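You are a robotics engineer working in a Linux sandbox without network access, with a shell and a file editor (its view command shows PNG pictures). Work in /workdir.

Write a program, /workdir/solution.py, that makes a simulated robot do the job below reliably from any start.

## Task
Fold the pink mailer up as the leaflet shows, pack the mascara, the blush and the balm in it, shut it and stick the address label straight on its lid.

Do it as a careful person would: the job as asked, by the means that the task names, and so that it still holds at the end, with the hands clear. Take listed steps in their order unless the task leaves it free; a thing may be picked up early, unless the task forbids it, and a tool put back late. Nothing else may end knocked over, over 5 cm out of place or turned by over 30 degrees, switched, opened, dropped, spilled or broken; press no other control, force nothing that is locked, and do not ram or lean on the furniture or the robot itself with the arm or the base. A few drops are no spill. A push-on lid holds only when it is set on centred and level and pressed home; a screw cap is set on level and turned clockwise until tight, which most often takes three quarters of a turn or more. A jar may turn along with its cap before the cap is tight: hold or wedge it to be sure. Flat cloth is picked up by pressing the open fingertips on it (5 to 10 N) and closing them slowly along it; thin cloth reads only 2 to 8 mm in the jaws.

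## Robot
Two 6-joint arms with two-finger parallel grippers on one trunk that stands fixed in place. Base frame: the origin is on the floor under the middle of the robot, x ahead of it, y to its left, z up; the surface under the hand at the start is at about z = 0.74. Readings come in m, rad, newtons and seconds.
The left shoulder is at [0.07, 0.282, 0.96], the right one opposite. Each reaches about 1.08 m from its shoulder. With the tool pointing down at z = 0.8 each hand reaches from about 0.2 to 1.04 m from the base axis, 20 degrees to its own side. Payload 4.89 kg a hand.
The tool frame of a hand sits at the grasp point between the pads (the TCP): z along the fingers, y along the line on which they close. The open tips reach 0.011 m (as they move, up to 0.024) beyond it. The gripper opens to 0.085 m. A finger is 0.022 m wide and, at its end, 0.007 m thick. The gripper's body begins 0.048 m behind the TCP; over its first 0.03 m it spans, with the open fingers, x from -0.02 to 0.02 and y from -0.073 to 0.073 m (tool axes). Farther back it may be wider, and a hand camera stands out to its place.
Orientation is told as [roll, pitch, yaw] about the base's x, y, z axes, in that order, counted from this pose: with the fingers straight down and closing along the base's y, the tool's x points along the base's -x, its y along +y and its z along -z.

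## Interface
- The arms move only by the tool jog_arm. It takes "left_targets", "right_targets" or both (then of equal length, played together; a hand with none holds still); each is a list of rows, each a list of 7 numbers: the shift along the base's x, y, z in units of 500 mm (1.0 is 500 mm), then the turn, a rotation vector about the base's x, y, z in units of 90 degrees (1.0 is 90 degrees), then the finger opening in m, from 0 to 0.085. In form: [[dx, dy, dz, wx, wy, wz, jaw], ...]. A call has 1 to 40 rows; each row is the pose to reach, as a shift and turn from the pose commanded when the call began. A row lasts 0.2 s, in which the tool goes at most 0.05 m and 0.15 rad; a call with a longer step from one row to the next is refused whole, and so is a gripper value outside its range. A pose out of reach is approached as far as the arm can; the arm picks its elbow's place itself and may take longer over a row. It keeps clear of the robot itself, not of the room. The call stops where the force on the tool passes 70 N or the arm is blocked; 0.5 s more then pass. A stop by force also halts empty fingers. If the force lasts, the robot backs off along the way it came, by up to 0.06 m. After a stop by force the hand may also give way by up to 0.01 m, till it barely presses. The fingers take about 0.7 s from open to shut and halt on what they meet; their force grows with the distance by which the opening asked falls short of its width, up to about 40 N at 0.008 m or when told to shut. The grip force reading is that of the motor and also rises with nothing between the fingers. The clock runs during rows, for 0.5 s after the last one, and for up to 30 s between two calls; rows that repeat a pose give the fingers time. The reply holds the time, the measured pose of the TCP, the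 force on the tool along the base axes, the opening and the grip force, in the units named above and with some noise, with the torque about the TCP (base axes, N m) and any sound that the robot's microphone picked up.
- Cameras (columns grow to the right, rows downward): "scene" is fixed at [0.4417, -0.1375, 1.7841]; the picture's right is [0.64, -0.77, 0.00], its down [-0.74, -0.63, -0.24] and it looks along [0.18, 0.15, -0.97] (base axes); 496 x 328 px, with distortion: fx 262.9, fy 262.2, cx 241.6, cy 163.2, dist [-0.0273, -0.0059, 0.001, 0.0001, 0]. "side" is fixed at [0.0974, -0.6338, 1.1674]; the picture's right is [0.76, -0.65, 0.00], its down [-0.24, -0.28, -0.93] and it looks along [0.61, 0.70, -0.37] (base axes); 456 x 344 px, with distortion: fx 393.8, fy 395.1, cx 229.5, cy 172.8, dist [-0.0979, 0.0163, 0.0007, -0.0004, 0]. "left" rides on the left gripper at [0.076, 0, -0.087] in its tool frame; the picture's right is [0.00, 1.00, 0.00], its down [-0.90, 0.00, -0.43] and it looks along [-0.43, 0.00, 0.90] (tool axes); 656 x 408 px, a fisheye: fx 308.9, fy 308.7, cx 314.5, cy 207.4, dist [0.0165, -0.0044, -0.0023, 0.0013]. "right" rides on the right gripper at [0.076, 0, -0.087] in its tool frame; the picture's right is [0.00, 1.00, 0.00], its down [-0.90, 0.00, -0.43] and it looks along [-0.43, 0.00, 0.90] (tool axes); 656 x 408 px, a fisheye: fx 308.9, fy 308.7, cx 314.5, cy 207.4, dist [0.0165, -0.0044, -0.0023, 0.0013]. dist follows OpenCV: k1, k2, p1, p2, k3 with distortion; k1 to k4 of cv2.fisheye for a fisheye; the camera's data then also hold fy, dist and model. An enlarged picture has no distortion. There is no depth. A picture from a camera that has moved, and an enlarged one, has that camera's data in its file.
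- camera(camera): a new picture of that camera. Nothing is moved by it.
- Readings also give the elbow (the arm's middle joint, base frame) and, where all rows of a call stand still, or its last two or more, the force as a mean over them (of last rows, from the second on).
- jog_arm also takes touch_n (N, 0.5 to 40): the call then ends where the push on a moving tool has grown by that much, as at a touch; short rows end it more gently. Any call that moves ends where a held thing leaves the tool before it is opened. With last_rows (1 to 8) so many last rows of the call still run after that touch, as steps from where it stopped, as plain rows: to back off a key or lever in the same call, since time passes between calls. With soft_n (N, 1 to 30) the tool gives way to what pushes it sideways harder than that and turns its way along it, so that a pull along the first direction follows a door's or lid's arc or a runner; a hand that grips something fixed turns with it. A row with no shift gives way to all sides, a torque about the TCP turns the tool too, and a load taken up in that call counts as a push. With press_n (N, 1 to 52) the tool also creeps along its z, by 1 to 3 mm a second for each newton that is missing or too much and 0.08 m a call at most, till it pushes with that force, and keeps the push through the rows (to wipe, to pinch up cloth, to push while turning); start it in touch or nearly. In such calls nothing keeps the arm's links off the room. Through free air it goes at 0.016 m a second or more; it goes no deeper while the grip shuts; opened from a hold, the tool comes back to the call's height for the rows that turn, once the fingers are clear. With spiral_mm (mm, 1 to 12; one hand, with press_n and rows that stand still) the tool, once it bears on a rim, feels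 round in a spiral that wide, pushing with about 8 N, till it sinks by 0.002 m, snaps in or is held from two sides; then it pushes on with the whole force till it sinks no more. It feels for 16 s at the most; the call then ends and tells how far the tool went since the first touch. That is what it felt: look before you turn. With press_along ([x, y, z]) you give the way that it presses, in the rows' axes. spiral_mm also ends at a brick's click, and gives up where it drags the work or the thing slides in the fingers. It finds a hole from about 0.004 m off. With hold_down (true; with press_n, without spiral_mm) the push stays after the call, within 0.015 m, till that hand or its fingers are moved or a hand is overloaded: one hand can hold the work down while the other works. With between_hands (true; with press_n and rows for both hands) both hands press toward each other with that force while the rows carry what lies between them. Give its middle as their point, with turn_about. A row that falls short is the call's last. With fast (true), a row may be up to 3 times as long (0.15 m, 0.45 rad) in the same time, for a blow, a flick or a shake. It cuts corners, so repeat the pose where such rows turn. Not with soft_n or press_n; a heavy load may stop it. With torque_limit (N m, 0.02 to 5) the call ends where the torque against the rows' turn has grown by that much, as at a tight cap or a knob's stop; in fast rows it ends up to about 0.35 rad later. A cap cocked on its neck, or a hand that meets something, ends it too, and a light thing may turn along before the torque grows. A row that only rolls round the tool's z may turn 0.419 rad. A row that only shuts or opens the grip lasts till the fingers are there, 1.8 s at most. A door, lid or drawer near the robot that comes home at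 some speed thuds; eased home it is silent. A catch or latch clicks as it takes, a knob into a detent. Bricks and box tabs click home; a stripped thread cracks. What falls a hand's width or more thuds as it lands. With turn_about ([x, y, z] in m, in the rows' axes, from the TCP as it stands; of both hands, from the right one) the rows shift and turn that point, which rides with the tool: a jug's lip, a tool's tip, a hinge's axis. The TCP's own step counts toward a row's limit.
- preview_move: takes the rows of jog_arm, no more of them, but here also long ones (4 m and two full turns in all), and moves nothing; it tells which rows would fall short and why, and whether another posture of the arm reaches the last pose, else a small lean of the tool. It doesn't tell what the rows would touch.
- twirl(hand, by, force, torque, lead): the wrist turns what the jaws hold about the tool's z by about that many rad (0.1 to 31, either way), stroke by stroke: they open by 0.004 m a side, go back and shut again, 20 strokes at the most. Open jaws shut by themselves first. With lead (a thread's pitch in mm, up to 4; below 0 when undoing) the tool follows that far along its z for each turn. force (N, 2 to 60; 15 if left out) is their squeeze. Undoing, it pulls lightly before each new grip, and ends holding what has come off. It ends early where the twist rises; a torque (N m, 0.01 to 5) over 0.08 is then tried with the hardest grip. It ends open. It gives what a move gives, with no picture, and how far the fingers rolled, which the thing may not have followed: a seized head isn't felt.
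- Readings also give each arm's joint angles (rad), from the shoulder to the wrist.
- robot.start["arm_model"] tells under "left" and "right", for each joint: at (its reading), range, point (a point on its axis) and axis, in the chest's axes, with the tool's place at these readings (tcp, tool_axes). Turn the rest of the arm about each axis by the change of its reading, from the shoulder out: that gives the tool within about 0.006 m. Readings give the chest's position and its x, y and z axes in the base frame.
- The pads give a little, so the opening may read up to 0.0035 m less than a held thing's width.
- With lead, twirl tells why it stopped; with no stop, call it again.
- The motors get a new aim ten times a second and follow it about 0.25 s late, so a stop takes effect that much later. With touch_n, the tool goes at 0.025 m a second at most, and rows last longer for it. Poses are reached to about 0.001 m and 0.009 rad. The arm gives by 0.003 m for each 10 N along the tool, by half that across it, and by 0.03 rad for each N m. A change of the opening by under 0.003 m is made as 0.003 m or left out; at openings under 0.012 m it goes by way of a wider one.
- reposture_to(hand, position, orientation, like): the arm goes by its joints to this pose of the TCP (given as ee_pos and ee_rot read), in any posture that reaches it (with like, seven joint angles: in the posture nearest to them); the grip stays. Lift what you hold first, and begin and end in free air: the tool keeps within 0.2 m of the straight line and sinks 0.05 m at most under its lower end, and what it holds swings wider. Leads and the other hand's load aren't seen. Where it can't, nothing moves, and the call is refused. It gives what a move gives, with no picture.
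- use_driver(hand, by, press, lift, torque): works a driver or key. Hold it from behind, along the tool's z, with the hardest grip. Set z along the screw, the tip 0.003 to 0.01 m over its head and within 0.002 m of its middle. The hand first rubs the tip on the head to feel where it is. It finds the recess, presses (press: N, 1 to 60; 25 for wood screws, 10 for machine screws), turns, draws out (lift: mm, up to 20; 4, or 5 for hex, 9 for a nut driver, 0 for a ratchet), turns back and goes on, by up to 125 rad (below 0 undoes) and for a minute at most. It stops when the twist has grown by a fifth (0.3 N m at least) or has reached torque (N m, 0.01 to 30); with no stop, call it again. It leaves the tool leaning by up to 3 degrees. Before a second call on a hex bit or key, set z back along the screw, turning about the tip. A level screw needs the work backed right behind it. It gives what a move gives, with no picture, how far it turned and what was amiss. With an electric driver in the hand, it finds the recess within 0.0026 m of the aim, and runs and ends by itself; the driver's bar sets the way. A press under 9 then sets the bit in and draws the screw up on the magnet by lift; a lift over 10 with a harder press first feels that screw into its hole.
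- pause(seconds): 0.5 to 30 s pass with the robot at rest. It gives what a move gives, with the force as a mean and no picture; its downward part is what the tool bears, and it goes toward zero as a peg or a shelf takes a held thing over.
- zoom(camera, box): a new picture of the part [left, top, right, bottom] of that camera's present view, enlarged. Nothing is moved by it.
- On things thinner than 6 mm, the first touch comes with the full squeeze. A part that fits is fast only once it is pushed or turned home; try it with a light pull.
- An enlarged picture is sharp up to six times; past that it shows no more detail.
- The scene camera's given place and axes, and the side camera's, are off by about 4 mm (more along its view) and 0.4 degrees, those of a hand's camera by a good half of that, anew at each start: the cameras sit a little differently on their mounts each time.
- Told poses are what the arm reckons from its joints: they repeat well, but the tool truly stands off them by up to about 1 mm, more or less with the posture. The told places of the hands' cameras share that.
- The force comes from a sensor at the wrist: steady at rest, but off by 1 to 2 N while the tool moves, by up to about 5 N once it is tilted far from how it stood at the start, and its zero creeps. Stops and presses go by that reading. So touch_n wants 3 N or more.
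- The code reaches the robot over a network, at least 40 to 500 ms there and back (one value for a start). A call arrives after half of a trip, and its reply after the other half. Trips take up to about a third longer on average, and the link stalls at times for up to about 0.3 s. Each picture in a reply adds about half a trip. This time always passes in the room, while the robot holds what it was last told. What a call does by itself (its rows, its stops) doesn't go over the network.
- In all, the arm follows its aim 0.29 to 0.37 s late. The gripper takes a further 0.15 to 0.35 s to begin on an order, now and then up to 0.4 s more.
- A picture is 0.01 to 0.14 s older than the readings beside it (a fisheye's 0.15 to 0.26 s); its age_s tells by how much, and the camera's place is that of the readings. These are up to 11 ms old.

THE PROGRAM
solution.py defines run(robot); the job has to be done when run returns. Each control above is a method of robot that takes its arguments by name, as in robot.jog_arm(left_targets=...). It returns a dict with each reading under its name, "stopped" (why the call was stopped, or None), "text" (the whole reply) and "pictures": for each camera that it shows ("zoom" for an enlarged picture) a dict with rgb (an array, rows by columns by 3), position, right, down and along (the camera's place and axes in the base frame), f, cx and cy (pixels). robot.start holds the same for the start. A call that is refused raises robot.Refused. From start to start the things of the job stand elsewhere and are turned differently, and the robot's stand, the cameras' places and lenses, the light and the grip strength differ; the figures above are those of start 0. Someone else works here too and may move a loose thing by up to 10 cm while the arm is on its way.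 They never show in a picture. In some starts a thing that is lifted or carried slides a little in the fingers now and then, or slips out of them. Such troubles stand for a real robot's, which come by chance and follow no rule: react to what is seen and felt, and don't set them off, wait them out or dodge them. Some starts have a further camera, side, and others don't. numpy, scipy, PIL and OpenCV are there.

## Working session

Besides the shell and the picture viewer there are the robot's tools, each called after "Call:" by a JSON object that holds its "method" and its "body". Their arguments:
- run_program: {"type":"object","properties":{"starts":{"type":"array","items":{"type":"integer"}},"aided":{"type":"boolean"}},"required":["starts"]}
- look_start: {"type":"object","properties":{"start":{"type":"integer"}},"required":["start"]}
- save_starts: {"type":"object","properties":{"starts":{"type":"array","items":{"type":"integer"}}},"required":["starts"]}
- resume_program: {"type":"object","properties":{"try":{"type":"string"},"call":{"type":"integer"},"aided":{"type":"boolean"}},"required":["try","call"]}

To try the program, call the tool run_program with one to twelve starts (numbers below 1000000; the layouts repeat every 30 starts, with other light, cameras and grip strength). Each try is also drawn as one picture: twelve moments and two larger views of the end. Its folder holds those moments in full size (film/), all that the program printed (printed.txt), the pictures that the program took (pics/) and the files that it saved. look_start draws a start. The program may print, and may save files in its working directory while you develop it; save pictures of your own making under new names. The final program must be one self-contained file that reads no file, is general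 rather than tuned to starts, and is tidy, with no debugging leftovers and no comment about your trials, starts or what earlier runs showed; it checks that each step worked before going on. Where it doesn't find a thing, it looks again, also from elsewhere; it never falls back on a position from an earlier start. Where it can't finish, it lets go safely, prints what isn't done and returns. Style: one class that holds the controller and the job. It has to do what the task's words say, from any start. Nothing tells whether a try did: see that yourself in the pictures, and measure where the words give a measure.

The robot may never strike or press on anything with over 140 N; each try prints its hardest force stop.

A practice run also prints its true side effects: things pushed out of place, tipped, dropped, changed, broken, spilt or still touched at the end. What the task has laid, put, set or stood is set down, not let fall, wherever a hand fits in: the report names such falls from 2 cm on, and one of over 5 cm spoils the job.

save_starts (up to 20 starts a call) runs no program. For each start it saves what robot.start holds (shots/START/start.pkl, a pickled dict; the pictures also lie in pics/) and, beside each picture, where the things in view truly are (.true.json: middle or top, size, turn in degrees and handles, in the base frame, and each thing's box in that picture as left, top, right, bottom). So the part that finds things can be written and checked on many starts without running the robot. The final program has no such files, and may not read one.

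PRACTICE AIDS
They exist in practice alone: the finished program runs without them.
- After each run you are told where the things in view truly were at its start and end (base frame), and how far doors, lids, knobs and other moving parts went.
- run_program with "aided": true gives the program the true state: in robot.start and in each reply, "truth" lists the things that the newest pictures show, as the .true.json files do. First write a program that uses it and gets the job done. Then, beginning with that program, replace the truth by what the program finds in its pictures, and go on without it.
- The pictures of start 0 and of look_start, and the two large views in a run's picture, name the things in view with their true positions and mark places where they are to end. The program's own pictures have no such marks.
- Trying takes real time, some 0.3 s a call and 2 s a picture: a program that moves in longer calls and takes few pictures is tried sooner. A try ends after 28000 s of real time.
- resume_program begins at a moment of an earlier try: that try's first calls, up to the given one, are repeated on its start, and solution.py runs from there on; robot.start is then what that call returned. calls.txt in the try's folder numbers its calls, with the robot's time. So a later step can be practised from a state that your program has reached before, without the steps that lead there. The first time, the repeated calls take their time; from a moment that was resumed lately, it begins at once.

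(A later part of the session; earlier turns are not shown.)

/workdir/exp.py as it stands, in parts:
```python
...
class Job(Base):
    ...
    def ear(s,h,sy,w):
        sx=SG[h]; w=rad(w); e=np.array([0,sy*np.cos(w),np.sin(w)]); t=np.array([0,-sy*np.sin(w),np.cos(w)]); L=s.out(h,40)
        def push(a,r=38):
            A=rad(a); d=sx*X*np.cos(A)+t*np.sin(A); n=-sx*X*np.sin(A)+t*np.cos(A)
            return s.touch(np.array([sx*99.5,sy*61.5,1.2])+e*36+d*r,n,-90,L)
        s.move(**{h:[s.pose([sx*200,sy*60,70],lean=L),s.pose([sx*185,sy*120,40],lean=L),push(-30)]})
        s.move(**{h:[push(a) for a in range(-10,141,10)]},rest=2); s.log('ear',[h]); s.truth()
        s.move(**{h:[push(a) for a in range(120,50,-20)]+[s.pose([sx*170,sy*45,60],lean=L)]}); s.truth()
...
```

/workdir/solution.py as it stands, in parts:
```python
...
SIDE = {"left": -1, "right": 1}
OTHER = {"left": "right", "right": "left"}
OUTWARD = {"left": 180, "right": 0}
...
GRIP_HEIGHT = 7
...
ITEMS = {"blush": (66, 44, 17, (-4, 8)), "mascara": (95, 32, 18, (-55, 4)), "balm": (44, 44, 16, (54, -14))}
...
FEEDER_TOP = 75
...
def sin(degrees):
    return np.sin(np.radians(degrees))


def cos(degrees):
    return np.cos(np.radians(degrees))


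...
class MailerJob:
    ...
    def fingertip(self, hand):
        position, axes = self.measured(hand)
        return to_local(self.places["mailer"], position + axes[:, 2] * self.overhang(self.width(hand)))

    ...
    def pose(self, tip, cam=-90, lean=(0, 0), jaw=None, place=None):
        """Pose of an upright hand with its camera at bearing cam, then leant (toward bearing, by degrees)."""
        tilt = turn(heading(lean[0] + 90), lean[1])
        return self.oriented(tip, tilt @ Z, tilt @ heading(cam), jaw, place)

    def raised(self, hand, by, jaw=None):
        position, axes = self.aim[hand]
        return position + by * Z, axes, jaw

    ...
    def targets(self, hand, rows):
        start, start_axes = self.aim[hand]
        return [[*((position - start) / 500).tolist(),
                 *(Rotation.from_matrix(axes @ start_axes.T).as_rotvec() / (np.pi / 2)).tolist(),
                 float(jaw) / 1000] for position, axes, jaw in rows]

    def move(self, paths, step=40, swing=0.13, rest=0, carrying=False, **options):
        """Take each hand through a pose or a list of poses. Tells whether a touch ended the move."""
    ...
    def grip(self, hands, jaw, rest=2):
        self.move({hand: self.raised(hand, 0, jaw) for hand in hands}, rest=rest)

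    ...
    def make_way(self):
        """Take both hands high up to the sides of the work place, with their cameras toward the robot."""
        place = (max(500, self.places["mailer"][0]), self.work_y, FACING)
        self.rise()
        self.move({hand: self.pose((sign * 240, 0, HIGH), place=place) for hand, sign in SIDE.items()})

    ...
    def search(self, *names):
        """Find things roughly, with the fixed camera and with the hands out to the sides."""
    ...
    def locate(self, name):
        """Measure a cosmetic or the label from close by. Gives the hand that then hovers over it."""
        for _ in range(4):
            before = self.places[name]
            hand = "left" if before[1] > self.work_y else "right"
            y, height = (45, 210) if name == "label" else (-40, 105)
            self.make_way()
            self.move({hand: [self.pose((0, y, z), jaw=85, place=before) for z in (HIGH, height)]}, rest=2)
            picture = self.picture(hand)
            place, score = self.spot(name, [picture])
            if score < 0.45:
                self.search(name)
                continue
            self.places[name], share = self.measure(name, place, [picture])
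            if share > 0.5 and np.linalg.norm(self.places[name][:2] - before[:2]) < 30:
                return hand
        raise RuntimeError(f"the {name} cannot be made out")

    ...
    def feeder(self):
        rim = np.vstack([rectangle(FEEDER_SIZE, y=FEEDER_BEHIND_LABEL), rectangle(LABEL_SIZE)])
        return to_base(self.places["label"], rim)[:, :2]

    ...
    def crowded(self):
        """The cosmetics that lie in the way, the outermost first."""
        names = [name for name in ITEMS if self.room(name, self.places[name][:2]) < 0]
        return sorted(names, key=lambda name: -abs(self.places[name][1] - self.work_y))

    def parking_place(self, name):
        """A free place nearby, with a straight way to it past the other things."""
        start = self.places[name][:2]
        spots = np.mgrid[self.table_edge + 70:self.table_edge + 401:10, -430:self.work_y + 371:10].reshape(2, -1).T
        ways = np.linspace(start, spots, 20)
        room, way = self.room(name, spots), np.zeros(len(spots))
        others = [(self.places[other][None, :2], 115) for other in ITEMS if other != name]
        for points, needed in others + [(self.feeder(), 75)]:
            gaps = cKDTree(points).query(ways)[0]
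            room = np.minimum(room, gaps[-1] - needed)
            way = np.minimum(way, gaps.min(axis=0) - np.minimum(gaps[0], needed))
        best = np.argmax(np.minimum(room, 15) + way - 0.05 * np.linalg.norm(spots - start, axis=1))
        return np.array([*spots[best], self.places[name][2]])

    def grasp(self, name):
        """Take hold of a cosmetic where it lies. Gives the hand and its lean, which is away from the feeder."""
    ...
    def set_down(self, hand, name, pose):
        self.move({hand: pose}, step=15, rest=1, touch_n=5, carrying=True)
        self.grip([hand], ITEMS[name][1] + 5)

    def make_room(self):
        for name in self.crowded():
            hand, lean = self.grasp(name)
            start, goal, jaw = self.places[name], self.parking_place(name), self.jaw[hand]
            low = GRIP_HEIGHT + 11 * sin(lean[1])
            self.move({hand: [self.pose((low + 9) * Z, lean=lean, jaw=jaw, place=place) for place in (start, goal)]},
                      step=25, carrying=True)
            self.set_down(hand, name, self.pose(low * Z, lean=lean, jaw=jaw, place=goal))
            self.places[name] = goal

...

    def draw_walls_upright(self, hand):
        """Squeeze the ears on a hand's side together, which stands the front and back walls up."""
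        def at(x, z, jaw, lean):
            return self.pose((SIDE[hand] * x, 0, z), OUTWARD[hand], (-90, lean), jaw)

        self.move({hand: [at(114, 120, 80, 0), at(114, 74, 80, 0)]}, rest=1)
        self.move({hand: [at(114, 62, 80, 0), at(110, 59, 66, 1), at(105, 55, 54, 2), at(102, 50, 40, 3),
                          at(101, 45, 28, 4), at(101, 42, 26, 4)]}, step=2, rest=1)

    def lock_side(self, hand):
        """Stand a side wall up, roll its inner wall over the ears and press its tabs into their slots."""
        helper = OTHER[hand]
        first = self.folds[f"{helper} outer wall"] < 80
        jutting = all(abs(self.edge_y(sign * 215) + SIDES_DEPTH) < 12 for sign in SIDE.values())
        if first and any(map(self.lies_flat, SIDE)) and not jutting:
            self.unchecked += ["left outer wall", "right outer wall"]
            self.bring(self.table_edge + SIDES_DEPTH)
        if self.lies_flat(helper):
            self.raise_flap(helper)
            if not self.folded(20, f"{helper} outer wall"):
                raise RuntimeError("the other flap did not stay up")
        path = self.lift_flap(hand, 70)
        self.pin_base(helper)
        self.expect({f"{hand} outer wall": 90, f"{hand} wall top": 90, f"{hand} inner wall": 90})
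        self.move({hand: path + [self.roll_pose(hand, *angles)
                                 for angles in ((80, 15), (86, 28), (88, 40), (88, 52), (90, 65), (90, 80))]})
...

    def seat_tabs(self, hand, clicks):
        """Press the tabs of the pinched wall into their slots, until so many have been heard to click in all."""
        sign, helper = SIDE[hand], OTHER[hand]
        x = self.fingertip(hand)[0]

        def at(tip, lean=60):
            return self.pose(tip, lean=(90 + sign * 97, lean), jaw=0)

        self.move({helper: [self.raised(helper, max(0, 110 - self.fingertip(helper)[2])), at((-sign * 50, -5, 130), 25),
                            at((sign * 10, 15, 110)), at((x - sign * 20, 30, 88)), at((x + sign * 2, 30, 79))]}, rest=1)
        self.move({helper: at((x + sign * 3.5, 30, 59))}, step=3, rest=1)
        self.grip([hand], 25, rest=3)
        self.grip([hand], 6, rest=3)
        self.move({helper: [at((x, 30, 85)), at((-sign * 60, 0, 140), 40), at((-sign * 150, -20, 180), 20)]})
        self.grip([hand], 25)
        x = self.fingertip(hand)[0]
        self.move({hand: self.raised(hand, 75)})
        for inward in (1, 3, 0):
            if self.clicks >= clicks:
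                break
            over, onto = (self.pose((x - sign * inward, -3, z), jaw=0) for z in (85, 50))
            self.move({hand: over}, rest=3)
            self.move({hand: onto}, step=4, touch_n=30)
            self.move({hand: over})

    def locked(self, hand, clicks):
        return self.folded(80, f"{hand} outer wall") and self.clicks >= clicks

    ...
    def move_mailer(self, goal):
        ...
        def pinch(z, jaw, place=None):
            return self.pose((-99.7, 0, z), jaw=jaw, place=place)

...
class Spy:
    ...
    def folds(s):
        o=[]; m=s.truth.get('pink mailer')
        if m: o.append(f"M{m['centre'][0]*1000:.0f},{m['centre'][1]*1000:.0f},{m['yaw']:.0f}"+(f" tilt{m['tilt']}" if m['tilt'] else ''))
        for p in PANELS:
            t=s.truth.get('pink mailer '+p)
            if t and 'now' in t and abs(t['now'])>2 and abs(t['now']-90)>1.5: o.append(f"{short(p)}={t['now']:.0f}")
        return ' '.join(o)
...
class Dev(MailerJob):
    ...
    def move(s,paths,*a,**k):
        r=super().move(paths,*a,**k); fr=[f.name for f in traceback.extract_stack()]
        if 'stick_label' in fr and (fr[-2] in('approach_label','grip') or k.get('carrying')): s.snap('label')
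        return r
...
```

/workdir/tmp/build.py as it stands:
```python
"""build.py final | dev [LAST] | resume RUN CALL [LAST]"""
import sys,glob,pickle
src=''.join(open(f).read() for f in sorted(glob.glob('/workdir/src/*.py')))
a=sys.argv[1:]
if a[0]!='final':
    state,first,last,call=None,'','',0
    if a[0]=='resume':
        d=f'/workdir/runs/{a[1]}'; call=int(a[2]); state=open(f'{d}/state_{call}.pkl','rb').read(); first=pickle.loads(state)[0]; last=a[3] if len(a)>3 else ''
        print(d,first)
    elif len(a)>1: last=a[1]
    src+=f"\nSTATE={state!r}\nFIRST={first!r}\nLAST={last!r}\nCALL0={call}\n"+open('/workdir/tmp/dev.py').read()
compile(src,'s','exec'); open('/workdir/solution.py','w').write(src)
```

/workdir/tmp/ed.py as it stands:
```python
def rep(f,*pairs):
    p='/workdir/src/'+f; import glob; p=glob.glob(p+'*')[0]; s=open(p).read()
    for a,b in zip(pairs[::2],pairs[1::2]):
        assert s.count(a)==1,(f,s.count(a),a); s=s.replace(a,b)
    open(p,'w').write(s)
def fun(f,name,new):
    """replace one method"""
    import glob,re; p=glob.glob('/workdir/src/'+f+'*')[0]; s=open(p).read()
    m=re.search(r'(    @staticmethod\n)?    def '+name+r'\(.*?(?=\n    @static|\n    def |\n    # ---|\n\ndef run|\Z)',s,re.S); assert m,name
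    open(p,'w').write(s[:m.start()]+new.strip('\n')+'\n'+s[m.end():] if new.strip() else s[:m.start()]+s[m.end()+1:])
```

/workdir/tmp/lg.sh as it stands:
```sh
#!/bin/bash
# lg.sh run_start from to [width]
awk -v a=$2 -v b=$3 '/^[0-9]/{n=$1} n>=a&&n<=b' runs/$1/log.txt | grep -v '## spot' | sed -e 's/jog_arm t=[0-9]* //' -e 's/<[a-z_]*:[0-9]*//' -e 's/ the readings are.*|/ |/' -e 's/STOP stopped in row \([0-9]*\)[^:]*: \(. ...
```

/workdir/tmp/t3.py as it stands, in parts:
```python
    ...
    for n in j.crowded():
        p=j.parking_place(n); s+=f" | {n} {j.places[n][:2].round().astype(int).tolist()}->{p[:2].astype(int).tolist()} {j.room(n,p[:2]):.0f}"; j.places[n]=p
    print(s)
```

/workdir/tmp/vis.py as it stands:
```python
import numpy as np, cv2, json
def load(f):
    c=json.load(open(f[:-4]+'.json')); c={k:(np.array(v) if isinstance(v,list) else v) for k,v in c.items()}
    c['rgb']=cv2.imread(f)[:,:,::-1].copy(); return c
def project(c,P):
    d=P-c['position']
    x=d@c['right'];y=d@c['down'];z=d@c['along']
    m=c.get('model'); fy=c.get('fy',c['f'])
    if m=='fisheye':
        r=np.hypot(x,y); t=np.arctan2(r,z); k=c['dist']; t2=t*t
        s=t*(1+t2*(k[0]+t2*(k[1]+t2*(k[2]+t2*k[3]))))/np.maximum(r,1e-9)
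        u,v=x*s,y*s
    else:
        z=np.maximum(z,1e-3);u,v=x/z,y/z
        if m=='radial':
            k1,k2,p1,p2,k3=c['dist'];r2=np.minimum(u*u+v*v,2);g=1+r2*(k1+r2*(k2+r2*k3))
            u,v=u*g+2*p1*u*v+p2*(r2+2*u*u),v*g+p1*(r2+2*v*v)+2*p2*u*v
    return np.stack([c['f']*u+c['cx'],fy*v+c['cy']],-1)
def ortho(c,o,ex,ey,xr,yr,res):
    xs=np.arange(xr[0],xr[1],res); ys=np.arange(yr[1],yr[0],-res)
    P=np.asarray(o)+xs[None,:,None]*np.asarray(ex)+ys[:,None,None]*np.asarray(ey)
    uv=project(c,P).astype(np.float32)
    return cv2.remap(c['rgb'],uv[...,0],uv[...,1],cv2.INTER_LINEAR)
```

```bash
cd /workdir && tmp/lg.sh 058_start19 144 152 170; echo; tmp/lg.sh 058_start25 145 166 150 | grep -v -e make_way -e hold_down -e view_m -e rise -e '##'; echo;  tmp/lg.sh 058_start13 130 175 170 | grep -e lock_side -e draw_w -e '## look' -e let_go | cut -c1-175
```

```text
145 make_way:276 L[-239,32,303] F[0,1,-1] w85.3 R[241,30,303] F[-1,0,-1] w85.3 | M469,90,-90 Fw61 Bw59 LFe74 LBe71 LLg39 RFe72 RBe69 ROw40
146 hold_down:256 R[30,-5,10] F[-1,1,0] w0.0 | M469,90,-90 Fw61 Bw59 LFe74 LBe71 LLg39 RFe72 RBe69 ROw40
147 hold_down:257 R[30,-5,7] F[1,-6,26] w0.0 | M469,91,-90 Fw61 Bw59 LFe74 LBe71 LLg39 RFe72 RBe69 ROw40
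148 lock_side:895 L[-91,-15,80] F[-1,-1,4] w65.1 R[30,-5,7] F[1,-5,24] w0.0 | M469,91,-90 Fw60 Bw59 LFe115 LBe114 LLg39 LOw101 LWt31 LIw30 RFe72 RBe69 ROw40
149 let_go:262 L[-91,-15,79] F[-1,0,4] w65.1 R[30,-5,41] F[-2,1,0] w0.0 | M469,91,-90 Fw60 Bw59 LFe114 LBe114 LLg39 LOw101 LWt30 LIw32 RFe72 RBe69 ROw40
150 lock_side:898 L[-91,-14,79] F[-1,1,3] w64.8 R[31,-5,112] F[-1,1,-1] w0.0 | M469,91,-90 Fw60 Bw59 LFe114 LBe114 LLg39 LOw101 LWt30 LIw33 RFe72 RBe69 ROw40
151 draw_walls_upright:876 L[-92,-14,79] F[-1,0,3] w64.8 R[114,0,74] F[0,0,0] w80.5 | M469,90,-90 Fw60 Bw59 LFe114 LBe114 LLg39 LOw101 LWt30 LIw34 RFe72 RBe69 ROw40
152 draw_walls_upright:877 R[101,1,46] F[0,1,2] w27.5 STOP20 the held thing left | M469,89,-90 Fw60 Bw59 LLg39 LWt40 LIw33 RFe87 RBe73 ROw35

148 raise_flap:853 L[-31,-4,6] F[-2,-4,27] w0.0 R[221,-43,108] F[0,-1,1] w0.0 | M421,19,-89 Fw60 Bw58 LFe73 LBe74 LLg49 RFe72 RBe70 ROw40
149 raise_flap:853 L[-31,-4,6] F[-2,-4,26] w0.0 R[229,-44,170] F[0,0,1] w0.0 | M421,19,-89 Fw60 Bw58 LFe73 LBe74 LLg49 RFe72 RBe70 ROw40
150 let_go:262 L[-30,-5,43] F[-1,0,0] w0.0 | M421,19,-89 Fw60 Bw58 LFe73 LBe74 LLg49 RFe72 RBe70 ROw40
158 lock_side:895 L[-92,-15,80] F[0,0,6] w65.2 R[29,-4,7] F[1,-5,24] w0.0 | M421,19,-89 Fw60 Bw58 LFe114 LBe114 LLg49 LOw101 LWt31 LIw29 RFe72 RBe70 R
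159 let_go:262 L[-92,-15,79] F[-1,0,6] w65.2 R[30,-5,42] F[0,-1,1] w0.0 | M421,19,-89 Fw60 Bw58 LFe114 LBe114 LLg49 LOw101 LWt30 LIw30 RFe72 RBe70 ROw
160 lock_side:898 L[-92,-15,79] F[-1,0,5] w64.8 R[29,-5,112] F[0,-1,0] w0.0 | M421,19,-89 Fw60 Bw58 LFe114 LBe114 LLg49 LOw101 LWt30 LIw31 RFe72 RBe70
161 draw_walls_upright:876 L[-92,-15,79] F[-1,-1,5] w64.8 R[113,0,74] F[0,0,1] w80.8 | M421,19,-89 Fw60 Bw58 LFe114 LBe114 LLg49 LOw101 LWt30 LIw32 RF
162 draw_walls_upright:877 L[-92,-15,79] F[-2,-1,3] w65.7 R[100,0,46] F[1,1,3] w27.6 STOP20 the held thing left | M421,19,-89 Fw60 Bw58 LLg40 LWt40 LI
163 draw_walls_upright:877 L[-93,-15,79] F[-1,-1,3] w65.7 R[101,0,44] F[-1,0,6] w28.4 | M421,19,-89 Fw60 Bw58 LLg40 LWt40 LIw31 RFe86 RBe71 ROw31
164 lock_side:902 L[-80,-23,37] F[0,0,4] w51.7 R[101,0,43] F[0,1,5] w28.0 | M419,17,-89 Fw60 Bw58 LBe94 LLg40 LWt70 LIw57 RFe87 RBe70 ROw30
165 lock_side:902 L[-92,-28,13] F[0,-1,1] w23.7 R[101,1,43] F[0,1,3] w27.6 STOP9 the held thing left | M416,18,-89 Fw60 Bw58 LLg40 LWt66 LIw99 RFe86 R
166 lock_side:902 L[-92,-28,12] F[0,-2,3] w23.7 R[101,1,44] F[0,1,4] w27.2 | M416,18,-89 tilt1 Fw60 Bw58 LLg40 LWt66 LIw100 RFe86 RBe70 ROw29

## look share 0.87 at [477.5, 51.4, -89.1] err -0.5,-0.6,-0.1 Fwall 58/59 Bwall 56/55 LFear 73/73 LBear 71/73 LLwing 30/47 RFear 70/70 RBear 72/70
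## look share 0.93 at [419.9, 50.6, -90.5] err -0.1,-0.4,0.5 Fwall 58/59 Bwall 56/56 LFear 74/73 LBear 71/73 LLwing 46/46 RFear 70/70 RBear 70/70
148 let_go:262 L[-30,-4,44] F[1,1,0] w0.0 | M420,51,-91 Fw59 Bw56 LFe73 LBe73 LLg46 RFe71 RBe70 ROw40
## look share 0.93 at [420.4, 50.7, -90.5] err 0.4,-0.3,0.5 Fwall 58/59 Bwall 56/56 LFear 74/73 LBear 71/73 LLwing 47/46 RFear 71/71 RBear 73/70 ROwall 41/40
156 lock_side:895 L[-91,-16,80] F[0,-2,7] w65.2 R[30,-4,7] F[3,-5,26] w0.0 | M422,51,-91 Fw59 Bw56 LFe114 LBe111 LLg46 LOw102 LWt19 LIw40 RFe70 RBe70 ROw40
157 let_go:262 L[-91,-16,78] F[0,-2,5] w64.8 R[30,-6,42] F[0,0,-1] w0.0 | M422,51,-91 Fw59 Bw55 LFe111 LBe110 LLg46 LOw101 LWt20 LIw43 RFe70 RBe70 ROw40
158 lock_side:898 L[-91,-15,78] F[-1,-1,4] w64.8 R[30,-5,113] F[0,0,0] w0.0 | M422,51,-91 Fw59 Bw56 LFe111 LBe111 LLg46 LOw101 LWt21 LIw43 RFe70 RBe70 ROw40
159 draw_walls_upright:876 L[-92,-15,78] F[-1,-1,4] w64.4 R[114,0,74] F[0,0,1] w80.8 | M422,51,-91 Fw59 Bw56 LFe112 LBe111 LLg46 LOw101 LWt22 LIw43 RFe70 RBe70 ROw40
160 draw_walls_upright:877 R[101,1,46] F[1,1,4] w27.5 STOP20 the held thing left | M422,50,-92 Fw59 Bw56 LLg46 LWt29 LIw44 RFe84 RBe70 ROw30
161 draw_walls_upright:877 R[100,0,44] F[0,0,7] w28.8 | M422,50,-92 Fw59 Bw56 LLg46 LWt29 LIw44 RFe85 RBe70 ROw30
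162 lock_side:902 L[-79,-21,39] F[0,3,8] w55.3 R[100,0,43] F[0,0,6] w28.8 | M422,50,-91 tilt1 Fw59 Bw56 LLg46 LWt28 LIw98 RFe85 RBe70 ROw29
163 lock_side:902 L[-89,-27,23] F[10,1,16] w64.4 R[100,0,43] F[-2,0,5] w28.1 | M417,62,-91 tilt2 Bw56 LLg46 LWt25 LIw108 RFe81 RBe63 ROw22
## look share 0.91 at [416.6, 48.8, -88.1] err -0.4,-0.2,-0.1 Fwall 68/70 Bwall 63/56 LFear 74/74 LBear 70/74 LLwing 38/38 LOwall 55/57 LWtop 32/17 LIwall 90/65 RFear 73/
175 lock_side:895 L[-249,-44,24] F[1,0,0] w0.0 R[30,-4,7] F[2,-6,24] w0.0 left hand out of reach, approached as far as the arm can: row 11 (row 11: the arm would meet the
```

```bash
cd /workdir && for s in 058_start3 058_start29 057_start8 057_start10 057_start13; do echo == $s; tmp/lg.sh $s 120 230 175 | grep -A14 -m1 draw_walls | grep -e draw_w -e lock_side -e heard | sed -e 's/draw_walls_upright/dwu/; s/lock_side/ls/; s/M[0-9]*,[0-9]*,-[0-9]* //' | tail -n +2| cut -c1-150; done; grep -n "STEP lock" runs/058_start{13,19,25}/log.txt; tmp/lg.sh 058_start13 150 156 100
```

```text
== 058_start3
184 dwu:877 R[100,2,50] F[1,0,4] w26.2 STOP20 the held thing left | Fw61 Bw58 LLg40 LWt38 LIw35 RFe85 RBe83 ROw33
185 dwu:877 R[100,1,47] F[1,1,17] w27.7 | Fw61 Bw58 LLg38 LWt38 LIw35 RFe86 RBe84 ROw29
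186 ls:902 L[-78,-23,36] F[0,1,2] w51.3 R[100,0,44] F[0,-1,10] w27.7 | Fw61 Bw58 LLg38 LIw34 RFe86 RBe84 ROw29
187 ls:902 L[-84,-27,21] F[-1,0,0] w36.1 R[100,0,45] F[0,0,4] w27.0 STOP6 the held thing left | Fw61 Bw58 LLg38 LWt99 LIw49 RFe87 RBe84 ROw29
188 ls:902 L[-91,-28,13] F[3,0,3] w27.0 R[100,0,46] F[-1,1,6] w27.0 | Fw61 Bw58 LLg38 LWt98 LIw64 RFe86 RBe83 ROw29
189 ls:902 L[-99,-27,14] F[0,-1,3] w11.0 R[100,0,47] F[0,0,8] w27.0 | Fw61 Bw58 LLg38 LWt70 LIw108 RFe85 RBe82 ROw26
192 seat_tabs:920 R[-103,30,70] F[5,-3,24] w0.0 g34heard: click, click | Fw85 Bw84 LLg38 LWt80 LIw100 RFe86 RBe82 ROw26
== 058_start29
== 057_start8
171 dwu:872 L[-101,0,44] F[0,0,6] w27.5 R[93,-15,79] F[2,0,2] w65.3 | Fw60 Bw58 LFe86 LBe83 LLg14 LOw30 RWt37 RIw35
172 ls:898 L[-101,0,45] F[-1,0,4] w27.3 R[78,-22,38] F[1,0,2] w49.9 STOP13 the held thing left | Fw60 Bw58 LBe86 LLg14 LOw31 RWt86 RIw36
173 ls:898 L[-101,0,45] F[0,0,5] w27.3 R[79,-23,35] F[0,1,2] w49.9 | Fw60 Bw58 LBe86 LLg14 LOw31 RIw36
174 ls:898 L[-100,0,46] F[0,0,6] w26.7 R[91,-28,13] F[-5,0,5] w26.7 | Fw60 Bw58 LFe86 LBe83 LLg14 LOw31 RWt98 RIw64
175 ls:898 L[-100,0,46] F[0,0,6] w26.7 R[99,-28,14] F[-3,1,4] w11.3 | Fw60 Bw58 LFe85 LBe82 LLg14 LOw30 RWt69 RIw109
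179 grip:251 L[103,30,69] F[-1,-2,21] w0.0 R[100,-28,13] F[0,0,0] w25.5 g0heard: click, click | Fw85 Bw84 LFe85 LBe82 LLg14 LOw30 RWt82 RIw97
== 057_start10
171 dwu:872 L[-100,0,47] F[0,-2,12] w27.7 | Fw60 Bw56 LFe87 LBe86 LLg14 LOw36 RWt36 RIw37
172 ls:898 L[-100,1,47] F[-1,0,4] w26.3 R[78,-21,43] F[0,-1,2] w52.6 STOP12 the held thing left | Fw60 Bw56 LBe87 LLg12 LOw35 RWt65 RIw55
173 ls:898 L[-100,2,47] F[-1,0,5] w26.3 R[79,-22,36] F[0,1,2] w52.6 | Fw60 Bw56 LBe87 LLg12 LOw35 RWt73 RIw54
174 ls:898 L[-100,2,49] F[0,-1,3] w25.9 R[92,-28,10] F[-1,0,1] w25.2 STOP9 the held thing left | Fw60 Bw56 LFe85 LBe84 LLg12 LOw35 RWt84 RIw80
175 ls:898 L[-100,2,49] F[-1,0,3] w25.9 R[92,-28,11] F[-1,0,0] w25.2 | Fw60 Bw56 LFe85 LBe83 LLg12 LOw35 RWt84 RIw80
176 ls:898 L[-100,2,49] F[0,0,4] w25.9 R[100,-28,13] F[-1,0,0] w9.7 | Fw60 Bw56 LFe84 LBe83 LLg12 LOw34 RWt72 RIw108
184 seat_tabs:923 R[98,-9,67] F[1,0,2] w0.0 STOP6 the force on the too heard: click, click | Fw86 Bw86 LFe84 LBe83 LLg12 LOw34 RWt85 RIw95
== 057_start13
161 dwu:872 L[-100,1,47] F[0,-1,13] w28.8 | Fw59 Bw57 LFe88 LBe86 LLg46 LOw39 RWt35 RIw39
162 ls:898 L[-100,0,48] F[0,0,6] w28.1 R[78,-23,36] F[0,-1,2] w51.7 STOP13 the held thing left | Fw59 Bw57 LBe87 LLg31 LOw39 RWt66 RIw60
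163 ls:898 L[-100,1,48] F[0,0,6] w27.5 R[80,-22,35] F[-1,-1,2] w51.7 | Fw59 Bw57 LBe87 LLg32 LOw39 RWt68 RIw60
164 ls:898 L[-99,1,49] F[0,0,7] w27.5 R[92,-27,11] F[-3,1,2] w26.5 | Fw59 Bw57 LFe88 LBe86 LLg33 LOw39 RWt95 RIw67
165 ls:898 L[-99,1,49] F[1,0,8] w27.5 R[100,-28,13] F[-1,0,2] w13.7 | Fw59 Bw57 LFe85 LBe84 LLg32 LOw35 RWt70 RIw105
168 seat_tabs:916 L[103,31,69] F[-1,1,28] w0.0 g21heard: click, click | Fw85 Bw84 LFe86 LBe85 LLg32 LOw34 RWt80 RIw100
runs/058_start13/log.txt:134:## STEP lock the left side wall call 132
runs/058_start13/log.txt:171:## STEP lock the left side wall call 171
runs/058_start13/log.txt:181:## STEP lock the left side wall call 181
runs/058_start19/log.txt:139:## STEP lock the left side wall call 134
runs/058_start25/log.txt:136:## STEP lock the left side wall call 134
150 view_mailer:490 L[-115,49,289] F[1,0,0] w85.1 R[115,52,290] F[0,-1,1] w85.1 | M420,51,-91 Fw59 B
## look share 0.93 at [420.4, 50.7, -90.5] err 0.4,-0.3,0.5 Fwall 58/59 Bwall 56/56 LFear 74/73 LBea
153 make_way:276 L[-240,77,302] F[1,0,1] w85.1 R[240,82,303] F[-1,-1,0] w85.1 | M420,51,-91 Fw59 Bw5
154 hold_down:256 R[30,-6,10] F[0,0,0] w0.0 | M420,51,-91 Fw59 Bw56 LFe73 LBe73 LLg46 RFe71 RBe70 RO
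155 hold_down:257 R[30,-5,7] F[3,-6,26] w0.0 | M421,51,-91 Fw59 Bw56 LFe73 LBe73 LLg46 RFe70 RBe70 R
156 lock_side:895 L[-91,-16,80] F[0,-2,7] w65.2 R[30,-4,7] F[3,-5,26] w0.0 | M422,51,-91 Fw59 Bw56 L
```

```bash
cd /workdir && for s in 058_start25 058_start13 058_start19 058_start3 057_start10; do echo == $s; python3 - $s <<'E'
import sys,re
last=None;o=[]
for l in open(f'/workdir/runs/{sys.argv[1]}/log.txt'):
    if l[0]=='#': continue
    m=re.search(r'LLwing=(-?\d+)',l); v=m and m.group(1); b=re.search(r'Bwall=(\d+)',l)
    if v!=last and int(l.split()[0])<165: o.append(f"{l.split()[0]} {l.split()[3].split('<')[0]} g{v} B{b and b.group(1)}")
    last=v
print('; '.join(o))
E
done; grep -e "def raise_back_wall" -e "def fold_back_wall" -e "def fold_ears" -n runs/058_start25/solution.py; tmp/lg.sh 058_start25 80 131 150 | grep -e raise_back -e fold_ears -e fold_back | sed -e 's/M[0-9]*,[0-9]*,-[0-9]* //'
```

```text
== 058_start25
77 raise_back_wall:770 g2 BNone; 79 raise_back_wall:772 g14 B10; 80 raise_back_wall:773 g37 B82; 81 raise_back_wall:774 g17 B34; 128 fold_ears:818 g98 B64; 129 fold_ears:819 g49 B59; 162 draw_walls_upright:877 g40 B58
== 058_start13
75 raise_back_wall:770 g2 BNone; 77 raise_back_wall:772 g13 B10; 78 raise_back_wall:773 g38 B82; 79 raise_back_wall:774 g17 B34; 126 fold_ears:818 g47 B59; 139 rise:270 g46 B55
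== 058_start19
87 raise_back_wall:770 g2 BNone; 89 raise_back_wall:772 g13 B10; 90 raise_back_wall:773 g36 B82; 91 raise_back_wall:774 g17 B34; 128 fold_ears:818 g40 B62; 129 fold_ears:819 g39 B59; 158 seat_tabs:918 g29 B82
== 058_start3
99 raise_back_wall:770 g2 BNone; 101 raise_back_wall:772 g13 B10; 102 raise_back_wall:773 g38 B82; 103 raise_back_wall:774 g17 B34; 150 fold_ears:818 g98 B64; 151 fold_ears:819 g50 B59; 163 rise:270 g49 B59
== 057_start10
86 raise_back_wall:765 g2 BNone; 88 raise_back_wall:767 g13 B10; 89 raise_back_wall:768 g38 B82; 90 raise_back_wall:769 g17 B34; 137 fold_ears:813 g16 B59
750:    def raise_back_wall(self):
785:    def fold_back_wall(self):
797:    def fold_ears(self, hand):
80 raise_back_wall:773 L[-122,58,139] F[-5,0,2] w0.0 R[-21,22,5] F[5,0,19] w0.0 | Fw68 Bw82 lid=8 LLg37
81 raise_back_wall:774 L[-122,187,63] F[-3,0,2] w0.0 R[-21,22,5] F[5,1,19] w0.0 | Fw68 Bw34 LLg17
82 raise_back_wall:775 L[-220,150,200] F[-1,-1,1] w0.0 R[-1,1,100] F[0,0,0] w0.0 | Fw68 Bw34 LLg17
88 fold_back_wall:790 L[0,302,105] F[-1,0,1] w0.0 | Fw68 Bw34 LLg17
91 fold_back_wall:792 L[0,-99,137] F[0,0,1] w0.0 R[157,12,6] F[-1,-4,24] w0.0 | Fw68 Bw34 lid=10 LLg17
92 fold_back_wall:793 L[0,198,181] F[0,-1,1] w0.0 R[157,12,6] F[-1,-4,24] w0.0 | Fw68 Bw65 LLg17
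112 fold_ears:812 L[-30,14,3] F[-3,-6,25] w0.0 R[190,0,110] F[0,0,1] w0.0 | Fw68 Bw62 LLg17
113 fold_ears:818 L[-30,15,3] F[-2,-6,25] w0.0 R[78,-46,47] F[2,0,1] w0.0 | Fw64 Bw62 LLg17 RFe139
114 fold_ears:819 L[-30,15,3] F[-3,-6,24] w0.0 R[170,-45,59] F[0,-1,0] w0.0 | Fw62 Bw62 LLg17 RFe72
115 fold_ears:818 L[-31,15,3] F[-6,-6,26] w0.0 R[77,50,48] F[1,-1,2] w0.0 | Fw62 Bw61 LLg17 RFe72 RBe136
116 fold_ears:819 L[-31,15,3] F[-6,-6,25] w0.0 R[170,45,60] F[0,-1,0] w0.0 | Fw62 Bw58 LLg17 RFe72 RBe70
125 fold_ears:812 L[-190,0,110] F[-3,0,1] w0.0 R[31,16,3] F[2,-3,24] w0.0 | Fw62 Bw58 LLg17 RFe72 RBe70
126 fold_ears:818 L[-77,-52,49] F[-3,-1,1] w0.0 R[31,16,3] F[3,-4,26] w0.0 | Fw62 Bw58 LFe142 LLg17 RFe72 RBe70
127 fold_ears:819 L[-170,-44,60] F[-2,-1,1] w0.0 R[31,16,3] F[3,-4,26] w0.0 | Fw60 Bw58 LFe73 LLg17 RFe72 RBe70
128 fold_ears:818 L[-77,53,49] F[-4,-1,1] w0.0 R[31,16,3] F[3,-4,26] w0.0 | Fw60 Bw64 LFe73 LBe143 LLg98 RFe72 RBe70
129 fold_ears:819 L[-170,46,60] F[-2,-1,1] w0.0 R[31,16,3] F[3,-4,26] w0.0 | Fw60 Bw59 LFe73 LBe74 LLg49 RFe72 RBe70
```

```bash
cd /workdir && grep '^##' runs/058_start29/log.txt | head -40 | grep -e label | cut -c1-100 | head -14; grep -m1 "^175" runs/058_start13/log.txt | cut -c1-420; sed -n 1,200p runs/058_start14/log.txt | grep '^##' | cut -c1-120 | tail -12; ls runs/058_start13/state*
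```

```text
## spot label [ 736. -312.  -95.] 0.63
## spot label [ 740. -312.  -95.] 0.73
## measure label [ 0.6  0.4 -2.1] 0.44
## spot label [ 740. -312.  -95.] 0.74
## measure label [ 0.4  0.7 -2.2] 0.45
## spot label [ 740. -312.  -95.] 0.74
## measure label [ 0.5  0.4 -1.9] 0.44
## spot label [ 740. -312.  -95.] 0.74
## measure label [ 0.4  0.6 -2.1] 0.43
## spot label [ 736. -312.  -95.] 0.62
## spot label [ 740. -312.  -95.] 0.73
## measure label [ 0.9  0.5 -2.2] 0.45
## spot label [ 740. -312.  -95.] 0.74
## measure label [ 0.6  0.6 -2.1] 0.45
175 jog_arm t=417 lock_side:895 L[-249,-44,24] F[1,0,0] w0.0 g22 R[30,-4,7] F[2,-6,24] w0.0 g18 left hand out of reach, approached as far as the arm can: row 11 (row 11: the arm would meet the robot's body; short by 0.028 m and 0.017 rad) | M417,49,-88 Fwall=69 Bwall=64 LFear=74 LBear=73 LLwing=38 LOwall=57 LWtop=17 LIwall=65 RFear=70 RBear=56 ROwall=30
## spot mascara [832. 352. -10.] 0.89
## spot balm [ 864. -132.  -90.] 0.91
## spot label [ 772. -296. -110.] 0.68
## calib True {'scene': [0.0, 0.0, 0.0, 0.0, 0.0, 0.0], 'left': [2.43, -0.79, -1.55, -0.02, -0.05, 0.03], 'right': [3.12
## spot label [ 768. -292. -105.] 0.73
## measure label [ 4.  -0.  -1.9] 0.58
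## locate label [ 772.  -292.  -106.9] err 0.0,1.0,0.1
## edge 499.1114820819839 work_y 20
## STEP make room for the mailer call 18
## spot balm [ 864. -132.  -90.] 0.88
## measure balm [ 0.7 -1.5  0.8] 0.74
## locate balm [ 864.7 -133.5  -89.2] err -1.3,0.5,-17.2
runs/058_start13/state_0.pkl
runs/058_start13/state_119.pkl
runs/058_start13/state_13.pkl
runs/058_start13/state_132.pkl
runs/058_start13/state_171.pkl
runs/058_start13/state_181.pkl
runs/058_start13/state_27.pkl
runs/058_start13/state_58.pkl
runs/058_start13/state_84.pkl
runs/058_start13/state_96.pkl
```

```bash
cd /workdir && cat > tmp/p.py <<'E'
import sys; sys.path.insert(0,'tmp')
from ed import *
fun('e','draw_walls_upright','''
    def draw_walls_upright(self, hand):
        """Stand the front and back walls up by drawing the slanted top edges of a hand's ears together.

        The two edges lie farther apart than the hand opens, so the back one is fetched first.
        """
        def grab(wall, lift):
            """Distance from the box's middle, and height, of the finger that lies on an ear."""
            return np.array([55.5 - 43.5 * sin(wall) + 51.5 * cos(wall), 43.5 * cos(wall) + 51.5 * sin(wall) + lift])

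        def at(x, back, front):
            span = (back[0] + front[0], back[1] - front[1])
            tip = (SIDE[hand] * x, (back[0] - front[0]) / 2, (back[1] + front[1]) / 2)
            tilt = np.degrees(np.arctan2(span[1], span[0]))
            return self.pose(tip, OUTWARD[hand], (-90, tilt), min(83, np.hypot(*span)))

        back, front = (np.clip(self.folds[f"{end} wall"], 50, 70) for end in ("back", "front"))
        start = grab(back, 0)
        waiting = np.array([81 - start[0], 76])
        self.move({hand: [at(114, start + (0, z), waiting + (0, z)) for z in (55, 8)]}, rest=1)
        self.move({hand: [at(114, grab(back, -3), waiting), at(113, grab(back + 7, -3), (waiting + grab(front, 9)) / 2),
                          at(112, grab(back + 14, -3), grab(front, 7)), at(112, grab(back + 14, -3), grab(front, -3))]
                   + [at(x, grab(b, -4), grab(f, -5)) for x, b, f in
                      np.linspace((112, back + 14, front), (105, 90, 92), 5)[1:]]}, step=2, rest=1)
''')
fun('e','seat_tabs','''
    def seat_tabs(self, hand, clicks):
        """Press the tabs of the pinched wall into their slots, until so many have been heard to click in all."""
        sign, helper = SIDE[hand], OTHER[hand]
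        x = self.fingertip(hand)[0]

        def at(tip, lean=60):
            return self.pose(tip, lean=(90 + sign * 97, lean), jaw=0)

        self.move({helper: [self.raised(helper, max(0, 110 - self.fingertip(helper)[2])), at((-sign * 50, -5, 130), 25),
                            at((sign * 10, 15, 110)), at((x - sign * 20, 30, 88)), at((x + sign * 2, 30, 79))]}, rest=1)
        for depth in (58, 54, 51):
            self.move({helper: at((x + sign * 3.5, 30, depth))}, step=3, rest=1)
            # The pinch lines the tabs up with their slots, but also keeps them from sliding in.
            self.grip([hand], 25, rest=3)
            self.grip([hand], 6, rest=3)
            if self.clicks >= clicks:
                break
        leave = {helper: [at((x, 30, 85)), at((-sign * 60, 0, 140), 40), at((-sign * 150, -20, 180), 20)]}
        if self.clicks >= clicks:
            self.move(leave)
        self.grip([hand], 60)
        self.move({hand: [self.raised(hand, 80), self.pose((sign * 170, -30, 160))]})
        if self.clicks < clicks:
            self.move(leave)
            raise RuntimeError("the tabs did not click home")
''')
rep('f','self.pose((-99.7, 0, z), jaw=jaw, place=place)','self.pose((-99.7, -22, z), jaw=jaw, place=place)')
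rep('c','if share > 0.5 and np.linalg','if share > 0.3 and np.linalg')
fun('d','parking_place','''
    def parking_place(self, name):
        """The nearest free place on the same side of the work."""
        start = self.places[name][:2]
        ys = np.arange(self.work_y + 200, self.work_y + 371, 10) if start[1] > self.work_y else np.arange(-430, 0, 10)
        spots = np.stack(np.meshgrid(self.table_edge + np.arange(70, 401, 10), ys), -1).reshape(-1, 2)
        others = cKDTree([self.places[other][:2] for other in ITEMS if other != name])
        room = np.minimum(self.room(name, spots), others.query(spots)[0] - 115)
        best = np.argmax(np.minimum(room, 15) - 0.05 * np.linalg.norm(spots - start, axis=1))
        return np.array([*spots[best], self.places[name][2]])
''')
fun('d','make_room','''
    def carry_height(self, start, end):
        """A cosmetic is carried low, unless its way leads past the feeder."""
        way = np.linspace(start[:2], end[:2], 30)
        return FEEDER_TOP + 25 if cKDTree(self.feeder()).query(way)[0].min() < 70 else 35

    def make_room(self):
        for name in self.crowded():
            hand, lean = self.grasp(name)
            start, goal, jaw = self.places[name], self.parking_place(name), self.jaw[hand]
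            low, high = GRIP_HEIGHT + 11 * sin(lean[1]), self.carry_height(start, goal)
            self.move({hand: [self.pose(z * Z, lean=lean, jaw=jaw, place=place)
                              for place, z in ((start, high), (goal, high), (goal, low + 9))]}, step=25, carrying=True)
            self.set_down(hand, name, self.pose(low * Z, lean=lean, jaw=jaw, place=goal))
            self.places[name] = goal
''')
E
python3 tmp/p.py; cat tmp/t3.py | head -40
python3 tmp/build.py dev; cat >> solution.py <<'E'
def run(robot):
    spy=Spy(robot); j=spy.job=Dev(spy); j.table_edge=400
    def short(hand,path):
        t=robot.preview_move(**{hand+'_targets':j.targets(hand,[(p,a,0) for p,a,_ in path])})['text']
        return ','.join(re.findall(r'row (\d+):',t)) or '-' if 'fall short' in t else 'ok'
    for wy in (20,90):
        j.work_y=wy; j.places['mailer']=np.array([418.,wy,-90]); j.make_way()
        for hand,sign in SIDE.items():
            for b in (100,90,80,70):
                o=[]
                for x in (418,408,398,388):
                    j.places['mailer']=np.array([x,wy,-90.])
                    o.append(short(hand,[j.pose((sign*xx,y,z),lean=(90-sign*b,l),jaw=0) for xx,y,z,l in ((230,-44,170,35),(265,-44,40,35),(255,-44,-45,35),(231,-44,-30,35),(227,-44,5,33),(205,-44,45,27),(180,-32,75,20),(155,-20,98,12))]))
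                print('flap',wy,hand,b,o)
            for b in (0,-15):
                o=[]
                for x in (475,465,455,445):
                    j.places['mailer']=np.array([x,wy,-90.])
                    o.append(short(hand,[j.pose((sign*xx,y,z),lean=(OUTWARD[hand]+sign*(b if y>0 else 0),40),jaw=0) for xx,y,z in ((190,0,110),(185,-60,70),(170,-120,45),(135,-105,40),(78,-50,47),(185,60,70),(170,120,45),(78,50,47))]))
                print('ears',wy,hand,b,o)
E
```

```text
# compare ported geometry with the experiment code, and try the layout planning on true positions
import sys,pickle,glob; sys.path.insert(0,'tmp')
exec(''.join(open(f).read() for f in sorted(glob.glob('src/*.py'))))
from crop import truth
from vis import load,ortho
class R: pass
r=R(); r.start=pickle.load(open('shots/0/start.pkl','rb'))
old={}; exec(open('core.py').read()+open('exp.py').read()+open('exp2.py').read(),old)
o=old['Job2'](r); o.frame(.46,.09,-90); j=MailerJob(r); j.places['mailer']=np.array([460,90,-90.]); j.table_edge=442
def d(a,b): return np.round([np.linalg.norm(a[0]*1000-b[0]),np.abs(a[1]-b[1]).max()],2).tolist()
print([d(o.rollp('right',90,b),j.roll_pose('right',90,b)) for b in (30,95,150,180)])
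print(d(o.liftp('left',40),j.lift_flap('left',40)[-1]),d(o.wing('left',20,100),j.wing_pose('left',20,100)),d(o.vee(50,80),j.straddle_pose(50,80)))
for i in range(30):
    T=truth(i); j=MailerJob(r)
    for n,tn,off in(('mailer','pink mailer',0),('label','address label',0),('balm','balm',0),('mascara','mascara',90),('blush','blush',90)):
        t=T[tn]; j.places[n]=np.array([t['centre'][0]*1000,t['centre'][1]*1000,t['yaw']+off])
    c=load(f'shots/{i}/pics/000_scene.png'); im=ortho(c,[0,0,.74],[0,-1,0],[1,0,0],(-.55,.5),(.25,.65),.002).astype(float).mean(2)
    edge=j.table_edge=round((650-(np.median(im[:-2]-im[2:],1).argmax()+1)*2)/50)*50-3
    im2=ortho(c,[0,0,.74],[0,-1,0],[1,0,0],(-.85,-.45),(edge/1000+.02,edge/1000+.55),.002).astype(float)[...,2]
    wall=850-(np.median(im2[:,2:]-im2[:,:-2],0).argmax()+1)*2
    feeder=j.feeder()
    gap = cKDTree(to_base(j.places["mailer"], FLAT)[:, :2]).query(feeder)[0].min()
    for j.work_y in WORK_Y:
        b=feeder[feeder[:,0]<edge+200,1]>j.work_y-290
        if not b.any() and j.sweep().query(feeder)[0].min()>min(20,gap-3): break
    s=f"{i} edge {edge} wall {wall} y{j.work_y} gap {j.sweep().query(feeder)[0].min():.0f}"
    for n in j.crowded():
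        p=j.parking_place(n); s+=f" | {n} {j.places[n][:2].round().astype(int).tolist()}->{p[:2].astype(int).tolist()} {j.room(n,p[:2]):.0f}"; j.places[n]=p
    print(s)
```

Call:
{"method": "run_program", "body": {"starts": [13]}}

```text
start 13: the program ran to its end; ended at 18 s after 98 calls; force stops 0; side effects: none; picture: runs/059_start13/film.png
truly, at the start (base frame, m): pink mailer middle [0.546, 0.097, 0.741], turned -108.0 degrees; mascara middle [0.74, 0.313, 0.749], turned 124.0 degrees; pink mailer inside top [0.55, 0.096, 0.743], turned -108.0 degrees; blush middle [0.475, 0.353, 0.748], turned 41.0 degrees; balm middle [0.487, -0.218, 0.748], turned -38.0 degrees; address label middle [0.58, -0.31, 0.815], turned -70.0 degrees; pink mailer left inner wall middle [0.61, 0.291, 0.741], turned to 0.0 degrees (shut 90.0, open 0.0); pink mailer left wall top middle [0.599, 0.258, 0.741], turned to 0.0 degrees (shut 90.0, open 0.0); pink mailer left outer wall middle [0.588, 0.225, 0.741], turned to 0.0 degrees (shut 90.0, open 0.0); label feeder middle [0.613, -0.298, 0.777], turned -70.0 degrees; pink mailer left back ear middle [0.673, 0.19, 0.741], turned to 0.0 degrees (shut 90.0, open 0.0); pink mailer right inner wall middle [0.483, -0.097, 0.741], turned to 0.0 degrees (shut 90.0, open 0.0); pink mailer right wall top middle [0.494, -0.065, 0.741], turned to 0.0 degrees (shut 90.0, open 0.0); pink mailer right back ear middle [0.594, -0.053, 0.741], turned to 0.0 degrees (shut 90.0, open 0.0); pink mailer right outer wall middle [0.504, -0.031, 0.741], turned to 0.0 degrees (shut 90.0, open 0.0); pink mailer left front ear middle [0.499, 0.247, 0.741], turned to -0.0 degrees (shut 90.0, open 0.0)
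truly, at the end (base frame, m): pink mailer middle [0.546, 0.097, 0.741], turned -108.0 degrees; mascara middle [0.74, 0.313, 0.749], turned 124.0 degrees; pink mailer inside top [0.55, 0.096, 0.743], turned -108.0 degrees; blush middle [0.475, 0.353, 0.748], turned 41.0 degrees; balm middle [0.487, -0.218, 0.748], turned -38.0 degrees; address label middle [0.58, -0.31, 0.815], turned -70.0 degrees; pink mailer right inner wall middle [0.483, -0.097, 0.741], turned to 0.0 degrees (shut 90.0, open 0.0); pink mailer right wall top middle [0.494, -0.065, 0.741], turned to 0.0 degrees (shut 90.0, open 0.0); pink mailer left front ear middle [0.499, 0.247, 0.741], turned to -0.0 degrees (shut 90.0, open 0.0); pink mailer right outer wall middle [0.504, -0.031, 0.741], turned to 0.0 degrees (shut 90.0, open 0.0); label feeder middle [0.613, -0.298, 0.777], turned -70.0 degrees; pink mailer left inner wall middle [0.61, 0.291, 0.741], turned to 0.0 degrees (shut 90.0, open 0.0); pink mailer left wall top middle [0.599, 0.258, 0.741], turned to 0.0 degrees (shut 90.0, open 0.0); pink mailer right back ear middle [0.594, -0.053, 0.741], turned to 0.0 degrees (shut 90.0, open 0.0); pink mailer left outer wall middle [0.588, 0.225, 0.741], turned to 0.0 degrees (shut 90.0, open 0.0); pink mailer right front ear middle [0.42, 0.004, 0.741], turned to -0.0 degrees (shut 90.0, open 0.0)
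truly, parts that move: pink mailer left inner wall turns from 90 (shut) to 0 (open) degrees: 0 at the start, 0 to 0 on the way, 0 at the end; pink mailer left wall top turns from 90 (shut) to 0 (open) degrees: 0 at the start, 0 to 0 on the way, 0 at the end; pink mailer left outer wall turns from 90 (shut) to 0 (open) degrees: 0 at the start, 0 to 0 on the way, 0 at the end; pink mailer left back ear turns from 90 (shut) to 0 (open) degrees: 0 at the start, 0 to 0 on the way, 0 at the end; pink mailer right inner wall turns from 90 (shut) to 0 (open) degrees: 0 at the start, 0 to 0 on the way, 0 at the end; pink mailer right wall top turns from 90 (shut) to 0 (open) degrees: 0 at the start, 0 to 0 on the way, 0 at the end; pink mailer right back ear turns from 90 (shut) to 0 (open) degrees: 0 at the start, 0 to 0 on the way, 0 at the end; pink mailer right outer wall turns from 90 (shut) to 0 (open) degrees: 0 at the start, 0 to 0 on the way, 0 at the end
flap 20 left 100 ['ok', '3', '2', '2']
flap 20 left 90 ['ok', 'ok', 'ok', 'ok']
flap 20 left 80 ['ok', 'ok', 'ok', 'ok']
flap 20 left 70 ['ok', 'ok', 'ok', 'ok']
ears 20 left 0 ['ok', 'ok', 'ok', '3']
ears 20 left -15 ['ok', 'ok', 'ok', '3']
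flap 20 right 100 ['ok', '3', '2', '2']
flap 20 right 90 ['ok', 'ok', 'ok', 'ok']
flap 20 right 80 ['ok', 'ok', 'ok', 'ok']
flap 20 right 70 ['ok', 'ok', 'ok', 'ok']
ears 20 right 0 ['ok', 'ok', 'ok', 'ok']
ears 20 right -15 ['ok', 'ok', 'ok', 'ok']
flap 90 left 100 ['ok', 'ok', '4', '3']
flap 90 left 90 ['ok', 'ok', 'ok', 'ok']
flap 90 left 80 ['ok', 'ok', 'ok', 'ok']
flap 90 left 70 ['ok', 'ok', 'ok', 'ok']
ears 90 left 0 ['ok', 'ok', 'ok', 'ok']
ears 90 left -15 ['ok', 'ok', 'ok', 'ok']
flap 90 right 100 ['ok', 'ok', 'ok', '2']
flap 90 right 90 ['ok', 'ok', 'ok', 'ok']
flap 90 right 80 ['ok', 'ok', 'ok', 'ok']
flap 90 right 70 ['ok', 'ok', 'ok', 'ok']
ears 90 right 0 ['ok', 'ok', 'ok', 'ok']
ears 90 right -15 ['ok', 'ok', 'ok', 'ok']
```

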